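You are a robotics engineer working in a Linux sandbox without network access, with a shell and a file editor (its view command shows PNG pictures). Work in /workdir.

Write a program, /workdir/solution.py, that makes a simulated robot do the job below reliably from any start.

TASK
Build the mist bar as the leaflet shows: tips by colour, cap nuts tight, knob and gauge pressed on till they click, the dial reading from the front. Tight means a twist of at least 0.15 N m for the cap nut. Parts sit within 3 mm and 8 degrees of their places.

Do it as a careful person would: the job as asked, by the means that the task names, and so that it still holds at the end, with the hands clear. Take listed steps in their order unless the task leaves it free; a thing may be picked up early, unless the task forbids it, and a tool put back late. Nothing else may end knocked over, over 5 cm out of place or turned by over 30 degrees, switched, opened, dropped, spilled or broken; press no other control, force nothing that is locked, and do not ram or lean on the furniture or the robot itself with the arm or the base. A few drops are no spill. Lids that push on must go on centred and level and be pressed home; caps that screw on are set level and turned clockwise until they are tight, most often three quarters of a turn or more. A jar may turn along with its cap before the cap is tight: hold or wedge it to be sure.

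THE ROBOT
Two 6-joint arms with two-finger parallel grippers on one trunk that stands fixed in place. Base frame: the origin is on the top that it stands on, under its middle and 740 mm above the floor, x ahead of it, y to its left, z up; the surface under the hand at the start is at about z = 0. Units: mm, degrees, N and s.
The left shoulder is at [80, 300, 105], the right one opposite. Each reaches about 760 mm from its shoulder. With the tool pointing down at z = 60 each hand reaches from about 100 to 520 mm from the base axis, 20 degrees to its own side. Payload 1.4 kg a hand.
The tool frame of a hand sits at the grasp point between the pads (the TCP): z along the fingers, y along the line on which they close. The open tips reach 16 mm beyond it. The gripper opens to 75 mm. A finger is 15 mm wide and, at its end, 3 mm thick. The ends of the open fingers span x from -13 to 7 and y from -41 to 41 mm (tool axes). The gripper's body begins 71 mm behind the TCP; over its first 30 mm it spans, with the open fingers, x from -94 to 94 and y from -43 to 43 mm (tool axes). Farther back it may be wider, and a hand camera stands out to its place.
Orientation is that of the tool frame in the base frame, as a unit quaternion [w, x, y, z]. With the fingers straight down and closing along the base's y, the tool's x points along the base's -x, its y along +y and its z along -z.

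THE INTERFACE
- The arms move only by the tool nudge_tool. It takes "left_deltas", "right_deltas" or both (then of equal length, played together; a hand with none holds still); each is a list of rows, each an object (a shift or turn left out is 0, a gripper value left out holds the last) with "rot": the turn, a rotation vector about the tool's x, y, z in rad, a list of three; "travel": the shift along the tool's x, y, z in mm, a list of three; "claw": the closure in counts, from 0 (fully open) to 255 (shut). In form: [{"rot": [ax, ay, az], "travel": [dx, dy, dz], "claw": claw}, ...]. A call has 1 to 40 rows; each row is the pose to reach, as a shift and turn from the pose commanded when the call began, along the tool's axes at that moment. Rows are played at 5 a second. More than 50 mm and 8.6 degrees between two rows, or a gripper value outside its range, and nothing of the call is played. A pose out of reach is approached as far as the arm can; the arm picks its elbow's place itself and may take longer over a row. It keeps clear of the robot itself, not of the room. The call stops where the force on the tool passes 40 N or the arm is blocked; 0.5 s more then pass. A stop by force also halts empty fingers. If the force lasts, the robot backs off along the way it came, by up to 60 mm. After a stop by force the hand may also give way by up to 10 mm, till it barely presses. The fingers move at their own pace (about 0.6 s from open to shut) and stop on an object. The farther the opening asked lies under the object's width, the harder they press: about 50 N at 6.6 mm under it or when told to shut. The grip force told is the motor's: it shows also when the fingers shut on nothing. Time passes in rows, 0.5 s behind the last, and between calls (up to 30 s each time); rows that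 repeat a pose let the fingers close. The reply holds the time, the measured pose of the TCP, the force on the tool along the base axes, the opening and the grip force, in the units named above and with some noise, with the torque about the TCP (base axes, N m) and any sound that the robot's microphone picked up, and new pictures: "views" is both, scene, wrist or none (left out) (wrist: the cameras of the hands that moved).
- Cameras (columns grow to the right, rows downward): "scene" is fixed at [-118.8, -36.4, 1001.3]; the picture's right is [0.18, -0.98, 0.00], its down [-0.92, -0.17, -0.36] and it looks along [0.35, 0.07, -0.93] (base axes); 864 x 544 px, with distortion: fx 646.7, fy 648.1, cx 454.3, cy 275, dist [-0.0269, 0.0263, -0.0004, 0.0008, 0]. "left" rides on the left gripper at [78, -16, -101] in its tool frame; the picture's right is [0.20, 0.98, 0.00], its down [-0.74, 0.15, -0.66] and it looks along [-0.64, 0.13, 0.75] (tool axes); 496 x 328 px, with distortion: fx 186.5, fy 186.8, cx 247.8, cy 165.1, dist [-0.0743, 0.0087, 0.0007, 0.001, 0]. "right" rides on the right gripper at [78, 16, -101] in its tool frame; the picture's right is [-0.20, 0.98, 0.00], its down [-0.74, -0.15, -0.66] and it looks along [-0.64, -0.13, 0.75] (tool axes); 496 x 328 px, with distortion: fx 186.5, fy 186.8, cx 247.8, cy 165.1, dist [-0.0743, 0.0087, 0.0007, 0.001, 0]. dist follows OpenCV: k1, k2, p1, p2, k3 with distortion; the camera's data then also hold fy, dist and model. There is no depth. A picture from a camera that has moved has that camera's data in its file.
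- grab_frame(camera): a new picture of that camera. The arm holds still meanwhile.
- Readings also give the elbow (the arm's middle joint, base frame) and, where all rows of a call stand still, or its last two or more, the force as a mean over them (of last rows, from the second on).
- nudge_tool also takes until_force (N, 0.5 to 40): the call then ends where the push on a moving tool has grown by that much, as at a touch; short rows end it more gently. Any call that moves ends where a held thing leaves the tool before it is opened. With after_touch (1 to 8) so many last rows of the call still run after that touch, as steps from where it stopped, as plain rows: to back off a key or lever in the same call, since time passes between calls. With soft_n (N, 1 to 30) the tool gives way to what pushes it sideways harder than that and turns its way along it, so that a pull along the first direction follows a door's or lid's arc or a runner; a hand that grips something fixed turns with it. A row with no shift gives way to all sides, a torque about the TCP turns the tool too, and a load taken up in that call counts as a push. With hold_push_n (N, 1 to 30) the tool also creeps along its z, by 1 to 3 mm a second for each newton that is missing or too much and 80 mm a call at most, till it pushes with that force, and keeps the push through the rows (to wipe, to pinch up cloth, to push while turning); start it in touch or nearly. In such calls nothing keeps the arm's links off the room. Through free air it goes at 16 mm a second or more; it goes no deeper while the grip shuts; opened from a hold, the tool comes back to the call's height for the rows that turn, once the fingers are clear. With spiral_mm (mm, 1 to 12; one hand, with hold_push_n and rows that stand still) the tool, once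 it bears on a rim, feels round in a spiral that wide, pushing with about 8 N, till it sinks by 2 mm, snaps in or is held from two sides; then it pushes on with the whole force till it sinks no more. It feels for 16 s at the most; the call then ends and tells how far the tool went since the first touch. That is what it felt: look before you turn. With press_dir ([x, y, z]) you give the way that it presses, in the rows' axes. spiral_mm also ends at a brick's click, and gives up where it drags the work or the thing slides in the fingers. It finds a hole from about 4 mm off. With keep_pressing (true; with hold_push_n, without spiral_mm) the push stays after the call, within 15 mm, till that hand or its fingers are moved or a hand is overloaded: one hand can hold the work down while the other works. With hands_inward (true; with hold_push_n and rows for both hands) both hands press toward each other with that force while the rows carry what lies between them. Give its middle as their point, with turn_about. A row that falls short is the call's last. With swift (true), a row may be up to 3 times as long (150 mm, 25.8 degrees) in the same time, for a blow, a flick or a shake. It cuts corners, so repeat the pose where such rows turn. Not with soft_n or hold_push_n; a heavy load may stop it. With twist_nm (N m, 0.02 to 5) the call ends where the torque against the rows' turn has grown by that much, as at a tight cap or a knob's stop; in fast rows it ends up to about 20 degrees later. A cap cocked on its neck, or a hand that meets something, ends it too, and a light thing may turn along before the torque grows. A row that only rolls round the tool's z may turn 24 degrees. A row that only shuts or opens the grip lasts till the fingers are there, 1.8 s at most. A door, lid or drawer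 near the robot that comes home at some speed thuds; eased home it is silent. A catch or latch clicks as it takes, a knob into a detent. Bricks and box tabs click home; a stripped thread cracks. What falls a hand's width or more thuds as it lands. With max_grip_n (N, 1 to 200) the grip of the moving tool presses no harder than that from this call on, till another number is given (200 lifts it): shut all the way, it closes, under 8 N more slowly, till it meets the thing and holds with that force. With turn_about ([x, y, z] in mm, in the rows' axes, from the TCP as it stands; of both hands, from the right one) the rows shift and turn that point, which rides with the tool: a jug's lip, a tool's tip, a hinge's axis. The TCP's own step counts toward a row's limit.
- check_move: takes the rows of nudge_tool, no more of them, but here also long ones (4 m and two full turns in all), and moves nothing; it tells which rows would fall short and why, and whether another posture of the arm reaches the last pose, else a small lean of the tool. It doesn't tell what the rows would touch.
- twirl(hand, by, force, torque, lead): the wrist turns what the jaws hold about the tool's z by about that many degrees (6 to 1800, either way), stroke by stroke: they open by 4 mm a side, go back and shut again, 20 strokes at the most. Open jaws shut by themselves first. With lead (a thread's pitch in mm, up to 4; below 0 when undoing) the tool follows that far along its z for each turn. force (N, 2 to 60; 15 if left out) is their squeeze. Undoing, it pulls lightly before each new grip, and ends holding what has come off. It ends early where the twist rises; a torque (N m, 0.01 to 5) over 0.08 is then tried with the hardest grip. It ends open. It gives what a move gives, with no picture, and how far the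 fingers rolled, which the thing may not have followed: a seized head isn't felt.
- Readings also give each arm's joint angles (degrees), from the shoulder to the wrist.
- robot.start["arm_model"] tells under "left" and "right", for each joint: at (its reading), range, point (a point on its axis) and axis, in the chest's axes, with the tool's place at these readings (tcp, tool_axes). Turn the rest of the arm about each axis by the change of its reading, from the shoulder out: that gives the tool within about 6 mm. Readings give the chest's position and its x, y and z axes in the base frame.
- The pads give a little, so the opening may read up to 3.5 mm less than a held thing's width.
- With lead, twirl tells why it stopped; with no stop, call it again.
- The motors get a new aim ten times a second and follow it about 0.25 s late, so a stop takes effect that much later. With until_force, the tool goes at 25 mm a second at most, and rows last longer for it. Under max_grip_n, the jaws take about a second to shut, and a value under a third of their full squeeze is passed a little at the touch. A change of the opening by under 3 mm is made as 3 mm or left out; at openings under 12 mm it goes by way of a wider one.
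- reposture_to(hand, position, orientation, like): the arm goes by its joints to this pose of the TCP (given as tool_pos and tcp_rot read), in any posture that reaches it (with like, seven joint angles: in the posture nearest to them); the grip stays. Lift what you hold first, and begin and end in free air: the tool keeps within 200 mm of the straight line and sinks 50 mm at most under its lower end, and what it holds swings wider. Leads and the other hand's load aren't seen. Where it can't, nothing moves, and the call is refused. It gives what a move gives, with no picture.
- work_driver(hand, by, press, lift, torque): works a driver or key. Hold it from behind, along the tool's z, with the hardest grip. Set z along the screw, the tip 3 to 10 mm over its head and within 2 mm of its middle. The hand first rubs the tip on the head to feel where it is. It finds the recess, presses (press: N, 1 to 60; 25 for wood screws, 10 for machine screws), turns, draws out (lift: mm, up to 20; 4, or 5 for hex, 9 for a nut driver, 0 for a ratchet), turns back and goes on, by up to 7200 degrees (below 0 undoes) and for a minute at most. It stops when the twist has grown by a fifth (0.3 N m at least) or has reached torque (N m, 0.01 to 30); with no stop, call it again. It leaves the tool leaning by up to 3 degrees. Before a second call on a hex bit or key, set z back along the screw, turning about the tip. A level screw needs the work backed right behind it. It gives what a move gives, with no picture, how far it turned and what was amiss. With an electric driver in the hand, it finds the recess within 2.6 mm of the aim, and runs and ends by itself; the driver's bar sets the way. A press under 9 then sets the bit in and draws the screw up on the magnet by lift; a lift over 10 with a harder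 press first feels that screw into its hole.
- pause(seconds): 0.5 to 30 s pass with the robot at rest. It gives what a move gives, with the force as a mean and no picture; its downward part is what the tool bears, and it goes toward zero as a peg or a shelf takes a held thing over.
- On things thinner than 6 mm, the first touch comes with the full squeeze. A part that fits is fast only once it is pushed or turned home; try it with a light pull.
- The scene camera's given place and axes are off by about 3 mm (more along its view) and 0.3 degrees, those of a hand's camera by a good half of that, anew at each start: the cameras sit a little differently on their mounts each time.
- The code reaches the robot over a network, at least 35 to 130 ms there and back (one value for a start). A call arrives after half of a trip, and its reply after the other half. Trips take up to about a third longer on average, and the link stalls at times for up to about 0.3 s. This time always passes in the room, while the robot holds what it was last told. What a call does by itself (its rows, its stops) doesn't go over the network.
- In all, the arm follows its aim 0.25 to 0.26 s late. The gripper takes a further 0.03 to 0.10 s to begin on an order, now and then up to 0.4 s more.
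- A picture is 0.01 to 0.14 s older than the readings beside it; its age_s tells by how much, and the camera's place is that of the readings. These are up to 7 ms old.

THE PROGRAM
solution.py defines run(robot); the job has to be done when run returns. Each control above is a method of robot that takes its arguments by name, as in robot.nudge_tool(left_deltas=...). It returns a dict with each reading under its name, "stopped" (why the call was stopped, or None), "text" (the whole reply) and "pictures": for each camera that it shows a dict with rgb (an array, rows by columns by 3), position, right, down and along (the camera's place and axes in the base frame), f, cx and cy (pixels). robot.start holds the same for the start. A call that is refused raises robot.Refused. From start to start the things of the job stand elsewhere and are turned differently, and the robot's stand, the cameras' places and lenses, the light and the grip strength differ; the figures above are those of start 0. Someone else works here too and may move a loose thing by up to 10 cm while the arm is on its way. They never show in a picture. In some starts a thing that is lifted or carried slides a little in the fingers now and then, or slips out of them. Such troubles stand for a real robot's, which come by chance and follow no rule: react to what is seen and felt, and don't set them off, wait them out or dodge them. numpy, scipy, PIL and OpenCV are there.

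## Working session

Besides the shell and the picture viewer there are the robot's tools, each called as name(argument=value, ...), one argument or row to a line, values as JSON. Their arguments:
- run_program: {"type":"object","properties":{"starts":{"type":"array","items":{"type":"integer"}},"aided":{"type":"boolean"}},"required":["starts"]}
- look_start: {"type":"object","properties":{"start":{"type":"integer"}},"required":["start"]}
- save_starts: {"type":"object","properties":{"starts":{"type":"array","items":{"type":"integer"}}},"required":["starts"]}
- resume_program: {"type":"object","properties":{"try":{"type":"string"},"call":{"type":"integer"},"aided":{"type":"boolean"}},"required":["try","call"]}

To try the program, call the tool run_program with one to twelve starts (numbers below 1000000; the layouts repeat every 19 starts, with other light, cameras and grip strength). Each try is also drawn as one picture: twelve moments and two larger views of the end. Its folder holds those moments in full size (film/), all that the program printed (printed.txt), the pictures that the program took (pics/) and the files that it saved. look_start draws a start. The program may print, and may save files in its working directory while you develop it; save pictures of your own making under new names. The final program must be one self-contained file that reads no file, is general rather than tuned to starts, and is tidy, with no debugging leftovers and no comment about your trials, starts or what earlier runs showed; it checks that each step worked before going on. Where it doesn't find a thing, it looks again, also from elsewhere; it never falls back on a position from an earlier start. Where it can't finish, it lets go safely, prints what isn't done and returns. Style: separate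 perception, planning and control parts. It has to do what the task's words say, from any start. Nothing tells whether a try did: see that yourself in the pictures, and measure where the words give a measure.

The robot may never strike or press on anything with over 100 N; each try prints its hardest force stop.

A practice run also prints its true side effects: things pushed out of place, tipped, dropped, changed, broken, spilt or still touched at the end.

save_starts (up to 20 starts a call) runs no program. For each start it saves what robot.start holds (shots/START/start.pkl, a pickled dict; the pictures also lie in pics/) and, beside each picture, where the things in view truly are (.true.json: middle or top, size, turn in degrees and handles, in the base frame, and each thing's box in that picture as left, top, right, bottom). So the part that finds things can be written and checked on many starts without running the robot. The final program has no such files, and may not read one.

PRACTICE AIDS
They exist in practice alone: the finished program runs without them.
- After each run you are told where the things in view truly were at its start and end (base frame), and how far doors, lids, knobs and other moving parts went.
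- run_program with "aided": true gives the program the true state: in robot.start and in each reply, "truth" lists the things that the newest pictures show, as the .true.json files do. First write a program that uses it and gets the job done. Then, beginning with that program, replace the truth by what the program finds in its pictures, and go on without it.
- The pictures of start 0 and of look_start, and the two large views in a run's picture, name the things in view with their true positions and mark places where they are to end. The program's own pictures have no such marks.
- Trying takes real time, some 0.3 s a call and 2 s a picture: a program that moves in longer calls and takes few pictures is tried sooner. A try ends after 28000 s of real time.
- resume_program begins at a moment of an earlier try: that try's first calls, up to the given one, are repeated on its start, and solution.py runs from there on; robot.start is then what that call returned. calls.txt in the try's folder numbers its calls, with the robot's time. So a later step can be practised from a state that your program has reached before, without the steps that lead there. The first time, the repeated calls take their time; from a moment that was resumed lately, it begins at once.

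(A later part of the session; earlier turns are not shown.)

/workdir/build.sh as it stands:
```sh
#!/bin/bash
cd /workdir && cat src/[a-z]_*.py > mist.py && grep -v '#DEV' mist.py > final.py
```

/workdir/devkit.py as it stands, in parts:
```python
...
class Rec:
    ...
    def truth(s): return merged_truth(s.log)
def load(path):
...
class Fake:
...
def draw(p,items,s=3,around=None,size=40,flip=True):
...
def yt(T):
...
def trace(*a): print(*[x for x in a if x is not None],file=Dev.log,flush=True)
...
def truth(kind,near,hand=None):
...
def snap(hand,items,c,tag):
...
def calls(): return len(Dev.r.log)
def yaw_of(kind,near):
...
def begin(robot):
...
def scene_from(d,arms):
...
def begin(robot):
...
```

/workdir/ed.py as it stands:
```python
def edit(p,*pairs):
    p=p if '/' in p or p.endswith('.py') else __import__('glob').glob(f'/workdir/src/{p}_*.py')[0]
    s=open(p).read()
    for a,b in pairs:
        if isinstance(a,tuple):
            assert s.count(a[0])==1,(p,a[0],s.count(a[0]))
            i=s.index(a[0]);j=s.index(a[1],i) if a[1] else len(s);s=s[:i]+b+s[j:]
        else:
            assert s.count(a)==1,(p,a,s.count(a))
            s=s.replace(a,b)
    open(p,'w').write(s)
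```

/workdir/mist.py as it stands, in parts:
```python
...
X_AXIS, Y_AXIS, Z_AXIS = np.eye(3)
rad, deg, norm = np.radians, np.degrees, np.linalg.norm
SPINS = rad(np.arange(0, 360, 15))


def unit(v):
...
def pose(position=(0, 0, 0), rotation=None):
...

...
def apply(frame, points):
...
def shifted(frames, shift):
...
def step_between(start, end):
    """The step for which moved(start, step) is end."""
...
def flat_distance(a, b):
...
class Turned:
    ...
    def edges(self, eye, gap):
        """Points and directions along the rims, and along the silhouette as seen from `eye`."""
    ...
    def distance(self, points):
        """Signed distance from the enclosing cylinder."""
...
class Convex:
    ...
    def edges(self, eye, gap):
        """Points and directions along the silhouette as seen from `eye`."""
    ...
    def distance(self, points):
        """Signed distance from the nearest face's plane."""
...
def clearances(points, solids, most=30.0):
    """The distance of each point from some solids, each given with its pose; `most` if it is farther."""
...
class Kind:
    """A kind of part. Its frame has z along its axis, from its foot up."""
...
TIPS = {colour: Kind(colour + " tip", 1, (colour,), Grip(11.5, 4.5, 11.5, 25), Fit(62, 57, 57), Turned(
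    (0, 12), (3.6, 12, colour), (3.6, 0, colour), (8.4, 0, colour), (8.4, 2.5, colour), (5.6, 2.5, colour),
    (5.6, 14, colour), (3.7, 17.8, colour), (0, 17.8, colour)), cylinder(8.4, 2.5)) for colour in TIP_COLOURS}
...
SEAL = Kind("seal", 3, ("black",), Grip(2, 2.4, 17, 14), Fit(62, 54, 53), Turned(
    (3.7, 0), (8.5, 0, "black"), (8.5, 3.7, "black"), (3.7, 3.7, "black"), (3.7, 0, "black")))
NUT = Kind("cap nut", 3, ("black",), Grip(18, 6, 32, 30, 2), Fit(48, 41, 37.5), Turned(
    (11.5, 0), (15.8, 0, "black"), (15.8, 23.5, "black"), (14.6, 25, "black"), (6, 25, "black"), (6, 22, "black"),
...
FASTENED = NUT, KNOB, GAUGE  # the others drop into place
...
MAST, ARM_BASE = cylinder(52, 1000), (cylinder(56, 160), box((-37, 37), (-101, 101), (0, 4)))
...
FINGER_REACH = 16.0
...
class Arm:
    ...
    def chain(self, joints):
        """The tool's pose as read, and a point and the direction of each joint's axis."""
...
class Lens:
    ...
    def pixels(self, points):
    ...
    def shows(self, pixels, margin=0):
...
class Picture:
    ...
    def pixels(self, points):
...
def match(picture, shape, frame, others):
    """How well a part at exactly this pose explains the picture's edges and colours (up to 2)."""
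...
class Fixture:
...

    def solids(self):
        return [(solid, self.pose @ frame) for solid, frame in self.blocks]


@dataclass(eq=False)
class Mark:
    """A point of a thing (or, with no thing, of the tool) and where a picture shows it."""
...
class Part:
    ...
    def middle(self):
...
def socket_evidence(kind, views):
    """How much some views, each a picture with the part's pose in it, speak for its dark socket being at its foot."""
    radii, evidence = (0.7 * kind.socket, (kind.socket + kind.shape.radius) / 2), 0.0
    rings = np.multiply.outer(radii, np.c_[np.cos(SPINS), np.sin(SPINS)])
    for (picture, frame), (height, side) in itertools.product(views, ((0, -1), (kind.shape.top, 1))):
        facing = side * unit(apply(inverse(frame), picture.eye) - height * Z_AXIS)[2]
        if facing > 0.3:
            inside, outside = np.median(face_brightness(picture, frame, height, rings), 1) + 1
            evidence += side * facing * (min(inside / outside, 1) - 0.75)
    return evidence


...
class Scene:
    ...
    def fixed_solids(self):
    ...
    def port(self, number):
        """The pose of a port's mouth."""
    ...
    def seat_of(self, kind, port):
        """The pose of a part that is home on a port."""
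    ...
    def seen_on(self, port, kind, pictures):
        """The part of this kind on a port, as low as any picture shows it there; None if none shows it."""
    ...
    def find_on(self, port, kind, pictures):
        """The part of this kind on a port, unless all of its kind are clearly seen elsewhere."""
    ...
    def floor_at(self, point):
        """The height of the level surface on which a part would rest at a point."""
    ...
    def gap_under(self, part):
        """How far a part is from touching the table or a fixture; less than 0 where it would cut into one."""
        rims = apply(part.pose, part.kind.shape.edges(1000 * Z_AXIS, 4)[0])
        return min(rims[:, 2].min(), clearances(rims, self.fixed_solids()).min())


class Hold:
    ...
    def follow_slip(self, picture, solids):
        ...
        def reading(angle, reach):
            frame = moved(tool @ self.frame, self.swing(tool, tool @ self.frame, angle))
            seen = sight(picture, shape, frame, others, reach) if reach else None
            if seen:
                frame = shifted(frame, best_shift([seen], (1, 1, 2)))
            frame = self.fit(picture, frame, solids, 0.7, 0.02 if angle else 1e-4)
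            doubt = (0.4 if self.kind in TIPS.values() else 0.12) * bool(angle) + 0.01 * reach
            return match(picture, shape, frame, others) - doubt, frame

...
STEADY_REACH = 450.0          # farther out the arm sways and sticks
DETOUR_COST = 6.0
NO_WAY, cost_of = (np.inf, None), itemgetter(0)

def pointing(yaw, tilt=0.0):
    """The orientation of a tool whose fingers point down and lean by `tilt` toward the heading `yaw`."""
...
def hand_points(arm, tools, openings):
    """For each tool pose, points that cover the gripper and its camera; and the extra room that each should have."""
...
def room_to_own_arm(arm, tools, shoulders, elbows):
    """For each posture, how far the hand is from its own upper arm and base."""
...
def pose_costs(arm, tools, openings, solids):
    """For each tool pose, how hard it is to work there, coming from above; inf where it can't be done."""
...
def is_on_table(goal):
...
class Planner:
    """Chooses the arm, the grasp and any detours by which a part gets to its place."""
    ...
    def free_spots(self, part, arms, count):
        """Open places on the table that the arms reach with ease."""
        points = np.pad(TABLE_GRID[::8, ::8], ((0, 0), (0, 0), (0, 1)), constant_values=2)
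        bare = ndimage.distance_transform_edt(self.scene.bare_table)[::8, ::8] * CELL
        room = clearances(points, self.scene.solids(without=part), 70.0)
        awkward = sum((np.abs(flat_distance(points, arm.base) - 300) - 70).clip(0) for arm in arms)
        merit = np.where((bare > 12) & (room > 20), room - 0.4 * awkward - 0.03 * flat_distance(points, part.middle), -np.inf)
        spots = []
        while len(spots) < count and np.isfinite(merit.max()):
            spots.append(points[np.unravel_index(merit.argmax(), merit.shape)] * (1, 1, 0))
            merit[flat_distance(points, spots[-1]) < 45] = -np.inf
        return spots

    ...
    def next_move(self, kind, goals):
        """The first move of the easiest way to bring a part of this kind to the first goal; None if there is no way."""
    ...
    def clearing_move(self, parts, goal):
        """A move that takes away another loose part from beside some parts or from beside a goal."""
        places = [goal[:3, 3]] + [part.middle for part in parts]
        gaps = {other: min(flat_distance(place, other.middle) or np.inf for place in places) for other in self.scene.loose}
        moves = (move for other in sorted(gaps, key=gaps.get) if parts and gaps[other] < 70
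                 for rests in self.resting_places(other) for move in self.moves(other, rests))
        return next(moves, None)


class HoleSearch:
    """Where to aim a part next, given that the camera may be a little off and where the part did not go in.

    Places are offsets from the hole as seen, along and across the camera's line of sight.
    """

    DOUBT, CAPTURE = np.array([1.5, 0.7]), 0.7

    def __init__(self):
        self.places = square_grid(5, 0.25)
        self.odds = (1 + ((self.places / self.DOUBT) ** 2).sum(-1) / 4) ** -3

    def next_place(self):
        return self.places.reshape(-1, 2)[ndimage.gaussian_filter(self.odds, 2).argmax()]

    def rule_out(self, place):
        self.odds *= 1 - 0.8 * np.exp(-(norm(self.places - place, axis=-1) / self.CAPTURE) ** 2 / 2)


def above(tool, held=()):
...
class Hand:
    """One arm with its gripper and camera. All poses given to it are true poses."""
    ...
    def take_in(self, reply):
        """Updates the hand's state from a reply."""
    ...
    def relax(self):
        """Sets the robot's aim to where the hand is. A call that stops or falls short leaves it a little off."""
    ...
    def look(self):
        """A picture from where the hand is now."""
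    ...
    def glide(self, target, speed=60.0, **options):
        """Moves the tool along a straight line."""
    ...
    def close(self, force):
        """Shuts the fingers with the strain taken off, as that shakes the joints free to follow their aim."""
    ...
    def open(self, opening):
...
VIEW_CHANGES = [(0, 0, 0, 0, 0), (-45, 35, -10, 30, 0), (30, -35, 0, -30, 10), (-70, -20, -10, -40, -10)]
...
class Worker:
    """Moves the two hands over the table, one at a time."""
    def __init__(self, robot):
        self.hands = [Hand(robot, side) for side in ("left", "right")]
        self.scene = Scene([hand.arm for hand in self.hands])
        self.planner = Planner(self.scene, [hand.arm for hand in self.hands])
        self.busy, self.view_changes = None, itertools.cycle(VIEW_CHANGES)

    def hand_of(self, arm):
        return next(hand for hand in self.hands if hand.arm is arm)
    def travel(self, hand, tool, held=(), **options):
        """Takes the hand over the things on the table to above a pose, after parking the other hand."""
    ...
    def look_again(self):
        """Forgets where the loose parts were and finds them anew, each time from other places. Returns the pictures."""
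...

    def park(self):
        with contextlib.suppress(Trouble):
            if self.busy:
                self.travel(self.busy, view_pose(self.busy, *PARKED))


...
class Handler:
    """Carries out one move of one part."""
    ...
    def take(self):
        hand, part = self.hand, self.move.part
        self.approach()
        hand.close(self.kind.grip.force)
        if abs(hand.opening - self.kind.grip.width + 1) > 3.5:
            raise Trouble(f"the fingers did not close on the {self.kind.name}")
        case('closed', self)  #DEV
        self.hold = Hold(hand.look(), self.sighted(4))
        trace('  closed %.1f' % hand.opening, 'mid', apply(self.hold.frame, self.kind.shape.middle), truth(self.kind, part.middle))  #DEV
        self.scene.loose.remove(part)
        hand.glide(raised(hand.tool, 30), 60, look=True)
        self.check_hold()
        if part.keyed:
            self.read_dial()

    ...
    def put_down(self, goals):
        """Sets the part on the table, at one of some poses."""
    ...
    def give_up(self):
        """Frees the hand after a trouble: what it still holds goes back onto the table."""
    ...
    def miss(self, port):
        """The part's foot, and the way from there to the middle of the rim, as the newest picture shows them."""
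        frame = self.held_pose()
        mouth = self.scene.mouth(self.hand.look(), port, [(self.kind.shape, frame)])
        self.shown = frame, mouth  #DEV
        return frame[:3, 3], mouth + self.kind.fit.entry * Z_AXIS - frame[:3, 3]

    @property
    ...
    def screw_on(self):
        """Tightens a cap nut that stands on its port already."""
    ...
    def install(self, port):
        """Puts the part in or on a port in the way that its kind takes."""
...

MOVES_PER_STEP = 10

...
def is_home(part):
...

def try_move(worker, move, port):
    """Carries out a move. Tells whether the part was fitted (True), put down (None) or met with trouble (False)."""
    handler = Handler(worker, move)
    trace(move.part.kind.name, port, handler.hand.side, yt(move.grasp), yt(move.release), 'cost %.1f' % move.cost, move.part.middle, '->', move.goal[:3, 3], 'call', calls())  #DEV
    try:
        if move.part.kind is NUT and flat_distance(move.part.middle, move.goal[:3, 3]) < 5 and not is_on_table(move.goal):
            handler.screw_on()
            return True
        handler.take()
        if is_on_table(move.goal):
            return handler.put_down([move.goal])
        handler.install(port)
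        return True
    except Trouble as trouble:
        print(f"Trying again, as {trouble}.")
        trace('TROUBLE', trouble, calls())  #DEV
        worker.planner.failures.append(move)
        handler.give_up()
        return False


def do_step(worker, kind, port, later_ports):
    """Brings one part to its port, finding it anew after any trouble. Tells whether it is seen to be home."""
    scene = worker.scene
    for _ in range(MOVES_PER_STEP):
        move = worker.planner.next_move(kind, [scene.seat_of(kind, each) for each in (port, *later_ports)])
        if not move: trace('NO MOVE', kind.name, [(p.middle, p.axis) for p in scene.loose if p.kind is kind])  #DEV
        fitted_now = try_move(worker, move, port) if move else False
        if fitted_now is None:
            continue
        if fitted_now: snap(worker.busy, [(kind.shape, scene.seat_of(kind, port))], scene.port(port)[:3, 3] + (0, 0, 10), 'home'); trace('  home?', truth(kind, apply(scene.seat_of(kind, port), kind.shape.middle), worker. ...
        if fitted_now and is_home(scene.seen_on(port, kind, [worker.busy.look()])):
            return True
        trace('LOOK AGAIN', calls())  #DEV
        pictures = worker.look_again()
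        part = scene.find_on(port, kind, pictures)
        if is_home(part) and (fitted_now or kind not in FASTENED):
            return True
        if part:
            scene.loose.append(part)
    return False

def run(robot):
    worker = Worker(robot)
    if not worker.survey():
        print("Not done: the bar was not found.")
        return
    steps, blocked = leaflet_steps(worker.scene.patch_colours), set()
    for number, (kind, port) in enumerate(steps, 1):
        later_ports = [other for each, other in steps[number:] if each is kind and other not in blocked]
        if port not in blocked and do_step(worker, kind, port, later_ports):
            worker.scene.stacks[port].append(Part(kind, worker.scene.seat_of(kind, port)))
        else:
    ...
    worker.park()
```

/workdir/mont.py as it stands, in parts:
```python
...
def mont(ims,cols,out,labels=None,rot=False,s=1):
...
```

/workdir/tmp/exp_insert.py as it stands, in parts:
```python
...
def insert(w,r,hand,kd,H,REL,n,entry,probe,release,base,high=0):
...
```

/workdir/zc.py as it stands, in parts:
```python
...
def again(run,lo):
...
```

```bash
cd /workdir; awk '/call 1023/{p=1} p' runs/037_start52/log.txt | grep -av "propped\|track" | cut -c1-150 | tail -n +6 | head -50; awk '/FORCED DROP knob/{p=1} /^gauge/{p=0} p' runs/037_start49/log.txt | grep -av "propped\|track" | cut -c1-150 | head -50; python - <<'E'
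from devkit import *
log=load('runs/037_start51/log.pkl')
for i in range(926,936): o=log[i][2];print(i,o['left_tool_pos'],o['left_force'],o['left_joint angles'],o['stopped'])
E
```

```text
  carry -45/0 1040
  dial -1.2 yaw -90
   hover 7 (-0.2 -4.0 -1.3) lean 1 T(-1.9 0.3 2.9) t1 z51-90
   slip? 1.39/1.41 [-15.24   0.47   0.01] -30 T(-4.0 2.8 3.0) t0 z48-86
   rim z 3.7 then (-13.4 -4.0 0.2) T(-6.3 -1.4 2.9) t0 z48-86
   hover 3 (0.1 -0.3 -2.6) lean 26 T(-6.7 -0.7 2.5) t4 z50-91
  peck 1.1 [1.0, 1.1, 3.0]
   hover 2 (-0.9 -3.3 -2.4) lean 25 T(-7.0 -0.1 2.6) t4 z49-91
   rim z 0.8 then (0.1 -3.3 0.2) T(-5.4 -1.0 2.2) t4 z46-88
   hover 4 (-0.7 -0.6 -1.4) lean 25 T(-5.4 -0.7 1.6) t4 z48-89
  peck 0.5 [0.7, 0.1, 2.7]
   rim z 0.6 then (-0.8 -0.5 0.3) T(-5.6 -0.7 2.3) t5 z46-88
   hover 2 (1.5 -0.2 -1.6) lean 25 T(-4.9 -0.5 2.4) t5 z47-90
  peck -0.1 [-1.5, -1.4, 1.6]
   rim z 0.1 then (0.9 -0.2 0.2) T(-5.5 -0.6 2.2) t6 z46-89
   hover 5 (-0.8 0.2 -2.4) lean 25 T(-5.0 -0.8 1.6) t5 z48-90
  peck 0.1 [-2.1, -1.8, 1.1]
   rim z -0.1 then (-0.9 0.2 0.1) T(-5.1 -1.0 2.1) t5 z46-88
   hover 2 (1.4 -0.1 -1.6) lean 24 T(-5.8 -1.3 1.4) t6 z47-90
  peck 9.1 [-5.9, -3.1, -2.8]
TROUBLE the gauge does not click 1097
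   slip? 0.99/0.99 [-0.12  0.04  0.22] -0 T(-2.8 0.4 1.3) t26 z73-132
  carry -1/-30 1102
  put down 1.2 [ 0.8  -0.02  0.6 ] T(2.6 1.4 0.9) t52 z-19-49
LOOK AGAIN 1110
gauge 4 right -1/-24 45/29 cost 0.4 [146.32 -32.19  14.14] -> [128. -96.   0.] call 1137
  take tries 2 miss [-0.27 -0.51 -0.41]
  closed 39.6 mid [ 5.22  0.42 20.2 ] T(1.2 1.4 0.9) t52 z-19-49
   slip? 0.87/0.87 [ 0.66  0.21 -0.54] -0 T(1.8 0.8 0.2) t52 z9-76
   slip? 0.96/0.96 [ 0.11  0.19 -0.64] 0 T(-1.5 -1.1 -0.8) t2 z85-125
  carry 45/29 1151
  put down 1.47 [0. 0. 1.] T(-0.2 -0.8 0.2) t0 z0-38
gauge 4 right 74/0 -15/0 cost 3.0 [127.24 -97.25  18.75] -> [376.18 -85.76  34.  ] call 1159
  take tries 1 miss [-0.48  1.05  0.4 ]
  closed 39.3 mid [-0.19 -0.64 17.56] T(0.4 -1.8 0.2) t0 z0-38
   slip? 0.91/0.91 [ 0.05  0.11 -0.07] 0 T(-0.6 0.4 0.1) t0 z29-67
   slip? 1.30/1.30 [-0.04 -0.22  0.04] -0 T(-0.2 -0.8 4.7) t2 z89-129
  carry -14/0 1171
  dial -0.2 yaw -90
   hover 1 (-1.0 -4.5 -2.0) lean 2 T(-3.2 0.6 3.2) t2 z53-92
   rim z 2.9 then (1.3 -4.7 0.2) T(-1.3 0.2 0.5) t1 z48-86
   hover 7 (-0.1 -0.4 -3.5) lean 2 T(-1.2 0.4 0.8) t2 z51-91
  peck 5.5 [0.2, 0.1, 0.9]
  snapped before 23 yaw -89
  home? T(-0.6 0.3 0.2) t0 z34-72 yaw -89
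   seen_on 1.44 0.85 0.4
FORCED DROP knob [381.09 437.33 115.19]
TROUBLE dropped 579
LOOK AGAIN 582
knob 0 left 45/10 45/10 cost 3.6 [458.67 561.18   9.  ] -> [376.38 366.1   48.  ] call 603
  floor 5.0 err 4.0 [4.4, 4.6, 3.7]
  take tries 5 miss [ 2.02 -0.8  -1.02]
  closed 31.6 mid [-0.06 -0.86 14.23] T(4.1 3.1 -4.0) t180 z0-18
   slip? 1.21/1.21 [-0.56  0.12  0.82] -0 T(3.4 2.1 -3.8) t179 z26-44
   slip? 1.24/1.24 [0.2  0.21 0.08] -0 T(3.6 3.0 -4.3) t179 z82-101
  carry 45/10 623
   hover 7 (-1.5 -1.7 -4.4) lean 2 T(3.2 0.2 -4.4) t177 z59-79
   rim z -4.1 then (-6.3 -1.8 -0.2) T(-1.6 0.1 -0.2) t176 z59-79
   hover 5 (-0.2 0.3 -3.5) lean 3 T(-0.7 -0.1 -0.5) t175 z61-82
  peck 0.4 [-1.6, -0.4, 2.3]
   rim z -0.3 then (-0.8 0.3 -0.0) T(-1.4 0.0 -0.0) t175 z58-80
   hover 1 (0.2 0.4 -1.8) lean 4 T(-1.1 -0.6 0.2) t175 z60-81
  peck 0.3 [0.2, 0.5, 4.1]
   rim z -0.2 then (-0.2 0.7 -0.0) T(-1.6 -0.3 -0.0) t174 z58-80
   hover 2 (0.5 0.2 -2.4) lean 5 T(-1.7 -0.0 0.6) t174 z61-83
  peck 0.6 [-5.1, -1.0, 1.2]
   rim z -0.0 then (0.3 0.2 -0.0) T(-2.0 0.0 0.0) t173 z58-81
   hover 1 (0.7 0.0 -3.0) lean 5 T(-1.5 -0.2 -0.0) t173 z61-83
  peck 0.1 [-4.2, 0.4, 2.7]
   rim z -0.2 then (1.1 -0.3 -0.1) T(-2.6 -0.4 1.0) t172 z58-81
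   hover 3 (-1.9 -0.5 -1.6) lean 5 T(-2.0 0.1 0.4) t173 z60-82
  peck 0.6 [-1.5, -0.6, 1.3]
   rim z 0.4 then (-1.6 -0.5 -0.0) T(-1.8 0.2 0.0) t172 z58-80
   hover 2 (0.0 -0.8 -1.6) lean 6 T(-1.6 -0.2 0.5) t172 z59-82
  peck 0.0 [0.2, -0.5, 3.5]
   rim z -0.5 then (-0.2 -1.0 -0.1) T(-1.9 -0.3 -0.0) t172 z58-81
   hover 3 (1.5 0.2 -1.9) lean 7 T(-1.7 -0.7 0.2) t172 z59-83
  peck 0.4 [0.6, -0.7, 3.9]
   rim z -0.7 then (1.2 0.1 -0.2) T(-2.0 -0.7 0.9) t171 z58-82
   hover 6 (-2.4 -0.3 -1.8) lean 7 T(-2.0 -0.5 1.3) t172 z60-83
  peck 1.2 [-1.6, -0.6, 1.7]
   slip? 1.35/1.35 [ 0.16 -0.16 -0.65] 0 T(0.0 -1.4 0.7) t179 z89-107
  carry 45/10 687
   hover 1 (-0.9 -3.4 -3.0) lean 1 T(-2.3 0.6 0.1) t178 z62-82
   rim z 0.6 then (-0.3 -3.4 0.0) T(-2.5 -0.1 0.0) t177 z59-79
   hover 4 (-0.2 0.3 -2.2) lean 0 T(-1.6 -0.1 -0.2) t179 z62-81
  peck 0.5 [-0.6, -0.3, 5.6]
   rim z 0.2 then (0.2 0.2 0.0) T(-1.3 -0.2 0.0) t178 z60-79
   hover 4 (1.4 0.0 -2.5) lean 1 T(-1.6 -0.4 -0.5) t178 z62-81
  peck -0.0 [-2.8, -0.3, 1.7]
   rim z -0.2 then (0.8 0.2 -0.0) T(-2.2 -0.1 0.0) t177 z59-79
   hover 2 (-1.3 0.7 -2.5) lean 1 T(-1.4 0.3 -0.5) t178 z62-81
  peck 0.7 [-1.2, -0.2, 3.7]
   rim z -0.1 then (-1.9 0.4 0.0) T(-2.1 0.1 0.0) t177 z59-79
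   hover 2 (-0.9 -0.1 -1.7) lean 1 T(-1.8 0.3 0.3) t177 z61-81
  peck 0.2 [3.5, 1.5, 4.4]
926 [128.0, -67.8, 35.9] [-0.4, 0.8, 1.2] [60.0, 16.1, 0.0, 120.6, 33.2, 57.2, 108.6] None
927 [129.5, -76.2, 24.7] [0.1, -0.1, 5.3] [60.4, 18.0, 0.0, 121.9, 27.3, 57.1, 108.7] None
928 [129.0, -76.1, 24.2] [-0.9, -0.8, 4.9] [60.3, 18.1, 0.0, 122.1, 26.9, 56.6, 108.3] None
929 [130.3, -75.8, 24.5] [-2.9, -0.9, 4.9] [60.0, 18.1, 0.0, 122.1, 27.0, 56.3, 108.3] None
930 [130.4, -76.1, 25.0] [-0.5, -1.2, 4.9] [59.9, 18.1, 0.0, 122.2, 26.7, 56.0, 108.4] None
931 [130.5, -74.7, 25.3] [-1.0, -1.1, 4.9] [59.7, 18.1, 0.0, 122.2, 26.9, 55.8, 107.5] None
932 [128.7, -75.1, 25.1] [-1.3, 0.9, 3.9] [60.1, 18.1, 0.0, 122.2, 26.9, 56.0, 107.8] None
933 [128.5, -77.2, 24.8] [-3.9, 3.2, 1.3] [60.1, 18.4, 0.0, 122.2, 26.2, 55.6, 107.6] None
934 [128.2, -76.2, 22.5] [-2.5, 1.5, -0.7] [60.1, 18.6, 0.0, 122.5, 25.7, 55.6, 107.7] None
935 [127.8, -76.3, 22.4] [1.3, -0.3, -0.3] [60.1, 18.6, 0.0, 122.6, 25.7, 55.6, 107.8] None
```

```bash
cd /workdir; cat > sw.py <<'E'
import sys,glob
from devkit import *
out=[];L=[]
def tr(*a):
    if a[0].startswith('   slip?'): L.append(a)
mist.trace=tr;mist.truth=lambda *a:None
import re
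for run in [os.path.basename(d) for g in sys.argv[1:] for d in sorted(glob.glob(f'runs/{g}*'))]:
    kind=None
    for l in open(f'runs/{run}/log.txt',errors='ignore'):
        m=re.match(r'([a-z ]+) [0-4] (left|right) (\S+) (\S+) .*-> \[(.*)\] call (\d+)',l)
        if m: kind=m.group(1);call=m.group(6);tab=float(m.group(5).split()[2])<21;phase='lift'
        if l.startswith('  carry'): phase='at'
        m=re.match(r'   slip\? (\S+)/(\S+) \[(.*)\] (\S+) T(.*)',l)
        if m and abs(float(m.group(4)))>=6 and not tab: out.append('%-9s %s %s %s gain %.2f (%s) swing %s T%s'%(kind,run,call,phase,float(m.group(2))-float(m.group(1)),m.group(2),m.group(4),m.group(5)))
print('\n'.join(sorted(out)))
E
python sw.py 030 031 032 034 035 037 | cut -c1-130
```

```text
gauge     034_start34 698 lift gain 0.08 (1.28) swing -9 T(0.2 0.5 0.8) t12 z29-75
gauge     035_start44 1432 lift gain 0.10 (1.11) swing -6 T(-1.2 1.1 4.9) t3 z87-128
gauge     037_start52 1023 at gain 0.02 (1.41) swing -30 T(-4.0 2.8 3.0) t0 z48-86
knob      037_start47 915 at gain 0.03 (1.17) swing -45 T(5.4 3.3 -4.4) t2 z52-71
seal      031_start10 151 lift gain 0.27 (1.59) swing -20 T(3.0 0.3 -1.1) t11 z39-47
seal      034_start33 128 lift gain 0.02 (1.57) swing -13 T(1.2 0.6 0.3) t1 z41-45
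seal      034_start33 203 lift gain 0.01 (1.62) swing -13 T(1.1 0.5 0.1) t0 z42-46
seal      034_start35 125 lift gain 0.00 (1.55) swing -13 T(2.2 0.7 -1.3) t1 z42-47
seal      035_start40 113 lift gain 0.05 (1.44) swing -20 T(0.9 0.6 1.8) t5 z87-92
seal      035_start43 175 lift gain 0.00 (1.48) swing -13 T(1.8 0.6 0.9) t1 z41-45
seal      035_start44 194 lift gain 0.03 (1.54) swing -13 T(0.9 0.7 0.6) t2 z43-48
seal      037_start47 164 at gain 0.01 (0.96) swing -45 T(0.3 -2.3 -0.5) t11 z89-97
seal      037_start47 164 at gain 0.01 (1.22) swing 7 T(-1.4 -0.8 1.3) t3 z65-69
seal      037_start47 164 at gain 0.05 (0.97) swing 12 T(-0.2 -2.1 -0.2) t5 z86-92
seal      037_start47 164 at gain 0.08 (1.16) swing 30 T(1.5 0.2 -0.0) t6 z62-68
seal      037_start52 391 lift gain 0.04 (0.93) swing 29 T(-3.1 -0.9 -1.0) t163 z87-96
spool     034_start32 620 lift gain 0.03 (1.15) swing -21 T(0.8 0.1 1.3) t1 z28-66
spool     035_start41 596 lift gain 0.01 (1.15) swing -6 T(-0.2 -0.4 0.1) t2 z88-127
spool     037_start51 487 lift gain 0.10 (1.15) swing -30 T(-1.0 -0.1 2.9) t1 z29-67
```

```bash
cd /workdir; cat > rm.py <<'E'
import sys,glob,re
from devkit import *
for d in sorted(glob.glob('runs/03[0-7]*')):
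    txt=open(d+'/log.txt',errors='ignore').read() if os.path.exists(d+'/log.txt') else ''
    ms=re.findall(r'REACH (\S+) \["(\w+) hand (.*)\] (\d+)\n',txt)
    if not ms: continue
    log=pickle.load(open(d+'/log.pkl','rb'));L=load(d+'/log.pkl')
    for short,side,why,c in ms:
        h=Hand(Fake(L[0][2]),side);h.take_in(L[int(c)-1][2]);T,pts,_=h.arm.chain(h.joints);P,need=hand_points(h.arm,T,(40,))
        links=np.linspace(pts[[1,2,3]],pts[[2,3,5]],7)
        print(d[5:],c,side,short[:4],why[why.find('(row'):][:60],T[:3,3].round(),yt(T),'mast %.0f links %.0f own %.0f'%(MAST.distance(P).min(),flat_distance(links,(0,0)).min(),room_to_own_arm(h.arm,T,pts[1],pts[2])))
E
OMP_NUM_THREADS=1 python rm.py
```

```text
031_start9 200 right 134. (row 4: the arm would meet the robot's body; short by 3.0 mm [ 134. -307.  139.] 33/11 mast 215 links 303 own -4
032_start21 189 left 16.2 (row 4: the arm would meet the robot's body; short by 8.0 mm [169. 294.  67.] 88/0 mast 197 links 257 own -1
032_start24 916 right 28.4 (row 3: the arm would meet the robot's body; short by 6.0 mm [ 166. -348.   73.] -118/-40 mast 306 links 314 own 18
032_start26 116 left 7.96 (row 5: the arm would meet the robot's body; short by 7.0 mm [107. 195.  61.] 0/27 mast 76 links 197 own 2
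033_start28 489 right 8.39 (row 3: the arm would meet the robot's body; short by 4.0 mm [143. -94.  15.] 87/35 mast 70 links 202 own 12
037_start47 268 right 8.65 (row 7: the arm would meet the robot's body; short by 7.0 mm [126. -75.  30.] 72/33 mast 51 links 166 own 24
037_start47 270 right 15.0 (row 2: the arm would meet the robot's body; short by 6.0 mm [127. -74.  29.] 72/33 mast 51 links 166 own 24
037_start52 882 right 8.79 (row 2: the arm would meet the robot's body; short by 6.0 mm [130. -63.  41.] 74/39 mast 50 links 164 own 31
037_start52 884 right 13.2 (row 1: the arm would meet the robot's body; short by 6.0 mm [130. -65.  40.] 74/39 mast 50 links 165 own 29
037_start52 892 right 5.37 (row 3: the arm would meet the robot's body; short by 4.0 mm [100. -95.  32.] 59/39 mast 39 links 157 own 18
037_start52 939 left 46.6 (row 12: the arm would meet the robot's body; short by 4.0 m [ 63.  79. 170.] 158/-21 mast -17 links 108 own 101
```

```bash
cd /workdir; cat > /tmp/e.py <<'E'
import sys;sys.path.insert(0,'/workdir')
from ed import edit
edit('b',('''NUT = Kind("cap nut"''','''LOOSE_SEAL_FORCE = 2.5  # N; off its peg, a seal goes oval in a harder grip
NUT = Kind("cap nut"'''))
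edit('e',("doubt = (0.4 if self.kind in TIPS.values() else 0.12) * bool(angle) + 0.01 * reach","doubt = (0.35 if self.kind in TIPS.values() else 0.12) * bool(angle) + 0.4 * abs(angle) + 0.01 * reach"),
('''    def solids(self):
        return [(self.kind.shape, self.pose)]
''','''    def solids(self):
        return [(self.kind.shape, self.pose)]

    def rims(self):
        return apply(self.pose, self.kind.shape.edges(1000 * Z_AXIS, 4)[0])
'''),
('''        rims = apply(part.pose, part.kind.shape.edges(1000 * Z_AXIS, 4)[0])
        return min(rims[:, 2].min(), clearances(rims, self.fixed_solids()).min())
''','''        return min(part.rims()[:, 2].min(), clearances(part.rims(), self.fixed_solids()).min())
'''),
("np.multiply.outer(radii, np.c_[np.cos(SPINS), np.sin(SPINS)])","np.multiply.outer(radii, HEADINGS[:, :2])"))
edit('a',("SPINS = rad(np.arange(0, 360, 15))\n","SPINS = rad(np.arange(0, 360, 15))\nHEADINGS = np.c_[np.cos(SPINS), np.sin(SPINS), 0 * SPINS]\n"))
edit('f',('''        awkward = sum((np.abs(flat_distance(points, arm.base) - 300) - 70).clip(0) for arm in arms)
''','''        awkward = sum((np.abs(flat_distance(points, arm.base) - 300) - 70).clip(0) for arm in arms)
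        awkward += (190 - flat_distance(points, (0, 0))).clip(0)
'''),
('''        return next(moves, None)

''','''        return next(moves, None)

    def nudge(self, part):
        """The arm and the tool's poses before and after a nudge that moves a part into the open; None if there is none."""
        solids, rims, choices = self.scene.solids(without=part), part.rims(), [NO_WAY]
        aim = np.r_[part.middle[:2], max(self.scene.floor_at(part.middle) + 3, part.middle[2] - 4)]
        fingers = np.array([pose(aim, pointing(yaw, tilt)) @ pose(-FINGER_REACH * Z_AXIS)
                            for yaw in SPINS[::2] for tilt in rad([-20, 0, 20])])
        for way, arm in itertools.product(HEADINGS, self.arms):
            path = np.linspace(0, NUDGE_LENGTH, 6)[:, None] * way + 2 * Z_AXIS
            gaps = clearances(rims + path[:, None], solids).min(1)
            if gaps.min() < min(gaps[0], 0) - 1:
                continue
            behind = ((rims - aim) @ way).min() * way
            tools = np.array([shifted(fingers, behind + shift * way) for shift in (-14, 0, NUDGE_LENGTH / 2, NUDGE_LENGTH)])
            costs = pose_costs(arm, tools[0], (0,), solids + part.solids())
            costs += np.max([pose_costs(arm, each, (0,), solids) for each in tools[1:]], 0)
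            openness = clearances((aim + path[-1]) * (1, 1, 0) + [(0, 0, 10), (0, 0, 40)], solids, 50.0).min()
            choices.append((costs.min() - openness / 2, (arm, *tools[[0, -1], costs.argmin()])))
        return min(choices, key=cost_of)[1]

'''),
("DETOUR_COST = 6.0\n","NUDGE_LENGTH = 40.0\nDETOUR_COST = 6.0\n"))
edit('h',('''    def park(self):''','''    def dislodge(self, kind):
        """Nudges a part that the fingers can't get round out of its place, with the shut fingertips."""
        nudges = (self.planner.nudge(part) for part in self.scene.loose if part.kind is kind)
        for arm, start, end in itertools.islice(filter(None, nudges), 1):
            trace('NUDGE', yt(start), start[:3, 3], end[:3, 3], calls())  #DEV
            with contextlib.suppress(Trouble):
                self.travel(self.hand_of(arm), start, opening=0)
                self.busy.glide(start, 40)
                self.busy.glide(end, 30)
                self.busy.glide(shifted(self.busy.tool, 0.1 * step_between(end, start)[:3] + 30 * Z_AXIS))

    def park(self):'''))
edit('i',('''        hand.close(self.kind.grip.force)
''','''        off_peg = self.kind is SEAL and part.middle[2] < self.scene.floor_at(part.middle) + 5.5
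        hand.close(LOOSE_SEAL_FORCE if off_peg else self.kind.grip.force)
'''))
edit('j',("MOVES_PER_STEP = 10","MOVES_PER_STEP = 16"),
(('''def try_move(''','''def run('''),'''def try_move(worker, move, port):
    """Carries out a move. Tells whether it went as planned."""
    handler = Handler(worker, move)
    trace(move.part.kind.name, port, handler.hand.side, yt(move.grasp), yt(move.release), 'cost %.1f' % move.cost, move.part.middle, '->', move.goal[:3, 3], 'call', calls())  #DEV
    try:
        if is_on_table(move.goal):
            handler.take()
            handler.put_down([move.goal])
        elif move.part.kind is NUT and flat_distance(move.part.middle, move.goal[:3, 3]) < 5:
            handler.screw_on()
        else:
            handler.take()
            handler.install(port)
        return True
    except Trouble as trouble:
        print(f"Trying again, as {trouble}.")
        trace('TROUBLE', trouble, calls())  #DEV
        worker.planner.failures.append(move)
        handler.give_up()
        return False


def do_step(worker, kind, port, later_ports):
    """Brings one part to its port, finding it anew after any trouble. Tells whether it is seen to be home."""
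    scene = worker.scene
    for _ in range(MOVES_PER_STEP):
        move = worker.planner.next_move(kind, [scene.seat_of(kind, each) for each in (port, *later_ports)])
        if not move: trace('NO MOVE', kind.name, [(p.middle, p.axis) for p in scene.loose if p.kind is kind])  #DEV
        done = move is not None and try_move(worker, move, port)
        if done and is_on_table(move.goal):
            continue
        if done: snap(worker.busy, [(kind.shape, scene.seat_of(kind, port))], scene.port(port)[:3, 3] + (0, 0, 10), 'home'); trace('  home?', truth(kind, apply(scene.seat_of(kind, port), kind.shape.middle), worker.busy), yaw_of(kind, scene.port(port)[:3, 3]))  #DEV
        if done and is_home(scene.seen_on(port, kind, [worker.busy.look()])):
            return True
        if move is None:
            worker.dislodge(kind)
        trace('LOOK AGAIN', calls())  #DEV
        pictures = worker.look_again()
        part = scene.find_on(port, kind, pictures) if (kind, port) in worker.offered else None
        if is_home(part) and (done or kind not in FASTENED):
            return True
        if part:
            scene.loose.append(part)
    return False


'''))
edit('h',('''        self.busy, self.view_changes = None, itertools.cycle(VIEW_CHANGES)
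''','''        self.busy, self.view_changes = None, itertools.cycle(VIEW_CHANGES)
        self.offered = set()  # each kind and port for which a part has been held right over that port
'''))
edit('i',('''        self.shown = frame, mouth  #DEV
''','''        self.shown = frame, mouth  #DEV
        self.worker.offered.add((self.kind, port))
'''))
E
python /tmp/e.py; ./build.sh; cat > dev_resume.py <<'E'
import sys
sys.path.insert(0,'/workdir')
import devkit,mist,numpy as np
from mist import *
def run(robot):
    r0=robot
    class R:
        def __getattr__(s,n): return getattr(r0,n)
    robot=R();robot.start=devkit.load('/workdir/runs/%s/log.pkl'%RUN)[0][2]
    r=devkit.begin(robot)
    try:
        w=Worker(r)
        for h in w.hands: h.take_in(dict(r0.start,pictures=None));h.relax()
        N=[n for n in __import__('pickle').load(open('/workdir/runs/%s/notes.pkl'%RUN,'rb')) if 'scene' in n and n['call']<=CALL]
        for n in N: [h for h in w.hands if h.side==n['side']][0].arm.errors=n['errors']
        w.scene=w.planner.scene=devkit.scene_from(N[-1]['scene'],[h.arm for h in w.hands]);w.busy=[h for h in w.hands if h.side==N[-1]['side']][0]
        w.look_again()
        print(do_step(w,KIND,PORT,[]))
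    finally: devkit.end()
E
(cat dev_resume.py; echo "RUN,CALL,KIND,PORT='035_start39',798,GAUGE,4") > solution.py; cat > tn.py <<'E'
from devkit import *
bare,st=pickle.load(open('tmp/wedge.pkl','rb'));log=load('runs/035_start39/log.pkl');H=[Hand(Fake(log[0][2]),s) for s in('left','right')];A=[h.arm for h in H]
sc=scene_from(st,A);sc.bare_table=bare;t=time.time();a,s,e=Planner(sc,A).nudge(sc.loose[0]);print(time.time()-t,a.base,yt(s),s[:3,3],e[:3,3])
E
OMP_NUM_THREADS=1 python tn.py
```

```text
0.4063551425933838 [  60.2 -300.1    0. ] 90/20 [ 355.18 -255.79   25.17] [ 407.34 -241.81   25.17]
```

resume_program(
  try="035_start39",
  call=798,
  aided=true,
)

```text
start 39: the program ran to its end; ended at 1734 s after 110 calls; force stops 0; side effects: none; picture: runs/039_start39/film.png
truly, at the start (base frame, mm): green strainer middle [434.0, 304.0, 18.0], turned -176.0 degrees; black seal middle [232.0, 195.0, 14.0], turned -90.0 degrees; red spray tip middle [319.0, -376.0, 13.0], turned -111.0 degrees; green strainer middle [109.0, 73.0, 18.0], turned -130.0 degrees; black seal middle [232.0, 140.0, 14.0], turned -90.0 degrees; yellow spray tip middle [138.0, -48.0, 9.0], turned 26.0 degrees; green strainer middle [429.0, 164.0, 18.0], turned 99.0 degrees; black seal middle [232.0, 85.0, 14.0], turned -90.0 degrees; blue spray tip middle [338.0, -324.0, 13.0], turned -111.0 degrees; brass valve spool middle [407.0, 92.0, 19.0], turned 137.0 degrees; cap nut middle [218.0, -3.0, 13.0], turned -151.0 degrees; cap nut middle [195.0, -59.0, 13.0], turned -86.0 degrees; orange valve knob middle [367.0, 204.0, 9.0], turned 110.0 degrees; pressure gauge middle [380.0, -383.0, 23.0], turned -111.0 degrees; tip board middle [368.0, -335.0, 7.0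], turned -111.0 degrees; strainer board middle [258.0, 140.0, 9.0], turned -90.0 degrees
truly, at the end (base frame, mm): yellow spray tip middle [377.0, -60.0, 66.0], turned -16.0 degrees; blue spray tip middle [376.0, -120.0, 66.0], turned -112.0 degrees; cap nut middle [377.0, 0.0, 51.0], turned 154.0 degrees; cap nut middle [377.0, -120.0, 51.0], turned 179.0 degrees; cap nut middle [377.0, -60.0, 51.0], turned -138.0 degrees; pressure gauge middle [377.0, -185.0, 53.0], turned -90.0 degrees; tip board middle [369.0, -336.0, 7.0], turned -111.0 degrees; strainer board middle [258.0, 140.0, 9.0], turned -90.0 degrees; leaflet middle [578.0, 25.0, 133.0], turned -88.0 degrees
True
```

```bash
cd /workdir; grep -av "propped\|track\|slip" runs/039_start39/log.txt | cut -c1-130 | head -12; (cat dev_resume.py; echo "RUN,CALL,KIND,PORT='037_start47',708,SPOOL,0") > solution.py
```

```text
NO MOVE gauge [(array([ 385.8 , -241.76,   14.14]), array([0.8 , 0.09, 0.6 ]))]
NUDGE -60/0 [ 355.77 -249.81   26.14] [ 407.93 -235.83   26.14] 28
LOOK AGAIN 33
gauge 4 right 14/0 45/53 cost 3.9 [ 410.75 -236.7    14.14] -> [272. -16.   0.] call 57
  take tries 1 miss [ 0.28 -0.14 -0.18]
  closed 39.1 mid [ 8.8   0.23 13.57] T(2.6 -1.3 0.9) t52 z-19-49
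  carry 45/53 70
  put down 1.45 [0. 0. 1.] T(3.9 0.6 0.3) t0 z0-38
gauge 4 right 77/0 -15/0 cost 0.2 [270.06 -18.6   18.75] -> [ 375.86 -184.94   34.  ] call 78
  take tries 1 miss [ 0.36  0.59 -0.69]
  closed 39.4 mid [-1.07  0.01 17.93] T(0.9 -0.1 0.3) t0 z0-38
  carry -14/0 90
```

resume_program(
  try="037_start47",
  call=708,
  aided=true,
)

```text
start 47: the program ran to its end; ended at 3140 s after 421 calls; force stops 0; side effects: none; picture: runs/040_start47/film.png
truly, at the start (base frame, mm): green strainer middle [252.0, 205.0, 18.0], turned -67.0 degrees; black seal middle [216.0, 115.0, 14.0], turned -67.0 degrees; red spray tip middle [205.0, -439.0, 13.0], turned 17.0 degrees; green strainer middle [396.0, 164.0, 18.0], turned -158.0 degrees; black seal middle [237.0, 64.0, 14.0], turned -67.0 degrees; yellow spray tip middle [203.0, -328.0, 13.0], turned 32.0 degrees; green strainer middle [138.0, -139.0, 18.0], turned 76.0 degrees; black seal middle [258.0, 13.0, 14.0], turned -67.0 degrees; brass valve spool middle [307.0, -159.0, 19.0], turned -63.0 degrees; cap nut middle [216.0, -81.0, 13.0], turned -82.0 degrees; cap nut middle [245.0, -133.0, 13.0], turned -98.0 degrees; cap nut middle [263.0, -217.0, 13.0], turned -68.0 degrees; orange valve knob middle [378.0, 79.0, 9.0], turned 92.0 degrees; pressure gauge middle [267.0, -432.0, 23.0], turned -84.0 degrees; leaflet middle [535.0, -208.0, 133.0], turned -95.0 degrees; tip board middle [235.0, -395.0, 7.0], turned -84.0 degrees
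truly, at the end (base frame, mm): green strainer middle [252.0, 205.0, 18.0], turned -67.0 degrees; black seal middle [216.0, 115.0, 14.0], turned -67.0 degrees; red spray tip middle [205.0, -439.0, 13.0], turned 17.0 degrees; green strainer middle [396.0, 164.0, 18.0], turned -158.0 degrees; yellow spray tip middle [377.0, -161.0, 66.0], turned -22.0 degrees; black seal middle [258.0, 13.0, 14.0], turned -67.0 degrees; blue spray tip middle [204.0, -398.0, 13.0], turned -84.0 degrees; brass valve spool middle [434.0, -48.0, 7.0], turned -95.0 degrees; cap nut middle [377.0, -160.0, 51.0], turned -119.0 degrees; cap nut middle [300.0, -110.0, 16.0], turned -123.0 degrees; cap nut middle [263.0, -217.0, 13.0], turned -68.0 degrees; orange valve knob middle [378.0, 79.0, 9.0], turned 92.0 degrees; pressure gauge middle [267.0, -432.0, 23.0], turned -84.0 degrees; tip board middle [235.0, -395.0, 7.0], turned -84.0 degrees; strainer board middle [261.0, 74.0, 9.0], turned -67.0 degrees; leaflet middle [535.0, -208.0, 133.0], turned -95.0 degrees
Trying again, as the fingers did not close on the spool.
Trying again, as the fingers did not close on the spool.
False
```

```bash
cd /workdir; grep -av "propped\|slip" runs/040_start47/log.txt | cut -c1-150 | head -50; cat > pv.py <<'E'
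import sys
from zc import *
run,lo=sys.argv[1].split(':');c=np.array(eval(sys.argv[2]),float);sc,pics,T=again(run,int(lo))
print([(t['name'],t['centre'],t['tilt']) for t in T if norm(t['centre']-c)<40],sc.bar.pose[:3,3],sc.leaflet and sc.leaflet.pose[:3,3])
V=sorted([p for p in pics if p.lens.shows(p.pixels(c),20)],key=lambda p:norm(p.eye-c))[:4]
mont([draw(v,[s for s in sc.bar.solids()[1:3]],3,c,55) for v in V],4,'tmp/m.png',s=1)
E
```

```text
NO MOVE spool []
LOOK AGAIN 25
NO MOVE spool [(array([386.98, -52.34,  39.89]), array([1.  , 0.09, 0.  ]))]
NUDGE 0/20 [348.26 -52.34  51.03] [402.26 -52.34  51.03] 47
LOOK AGAIN 52
NO MOVE spool [(array([432.41, -49.37,   6.9 ]), array([-1. ,  0.1,  0. ]))]
LOOK AGAIN 78
NO MOVE spool []
LOOK AGAIN 99
NO MOVE spool [(array([430.95, -50.74,   6.9 ]), array([-1.  , -0.07,  0.  ]))]
LOOK AGAIN 121
spool 0 right 0/10 45/10 cost 2.4 [ 358.25 -284.92   51.74] -> [376.1  -35.51  22.  ] call 143
   track 1.10 (7.4 0.5 0.0) T?
   track 1.01 (-0.6 2.7 -0.0) T?
   track 0.91 (0.1 1.4 -0.0) T?
   track 0.93 (1.0 0.7 0.0) T?
   track 0.87 (0.9 0.1 0.0) T?
  take tries 3 miss [0.63 0.1  0.2 ]
TROUBLE the fingers did not close on the spool 156
LOOK AGAIN 159
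NO MOVE spool [(array([432.27, -48.41,   6.9 ]), array([-0.99,  0.1 ,  0.  ]))]
LOOK AGAIN 185
NO MOVE spool [(array([431.21, -48.9 ,   6.9 ]), array([-1. ,  0.1,  0. ]))]
LOOK AGAIN 206
NO MOVE spool [(array([429.44, -48.68,   6.9 ]), array([-0.99,  0.15,  0.  ]))]
LOOK AGAIN 228
NO MOVE spool [(array([447.85, -59.04,   6.9 ]), array([ 1.  , -0.04,  0.  ]))]
LOOK AGAIN 250
spool 0 right 90/0 120/0 cost 14.3 [424.33 -49.78  18.75] -> [376.1  -35.51  22.  ] call 276
   track 0.79 (0.0 0.0 0.0) T(9.7 1.8 -10.8) t100 z-3-19 old
   track 0.79 (0.0 0.0 0.0) T(9.7 1.8 -10.8) t100 z-3-19 old
   track 0.79 (0.0 0.0 0.0) T(9.7 1.8 -11.8) t90 z0-14 old
   track 0.79 (0.0 0.0 0.0) T(9.7 1.8 -11.8) t90 z0-14 old
   track 0.79 (0.0 0.0 0.0) T(9.7 1.8 -11.8) t90 z0-14 old
  take tries 3 miss [-0.89  0.61 -0.14]
TROUBLE the fingers did not close on the spool 285
LOOK AGAIN 288
NO MOVE spool [(array([437.87, -71.67,   6.9 ]), array([-0.3 , -0.95,  0.  ]))]
LOOK AGAIN 310
NO MOVE spool [(array([426.22, -51.55,   6.9 ]), array([-1.  ,  0.09,  0.  ]))]
LOOK AGAIN 332
NO MOVE spool [(array([430.32, -54.83,   6.9 ]), array([-0.98,  0.18,  0.  ]))]
LOOK AGAIN 354
NO MOVE spool [(array([429.79, -54.85,   6.9 ]), array([-1.  ,  0.07,  0.  ]))]
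LOOK AGAIN 379
NO MOVE spool [(array([431.79, -54.72,   6.9 ]), array([ 0.97, -0.23,  0.  ]))]
LOOK AGAIN 400
```

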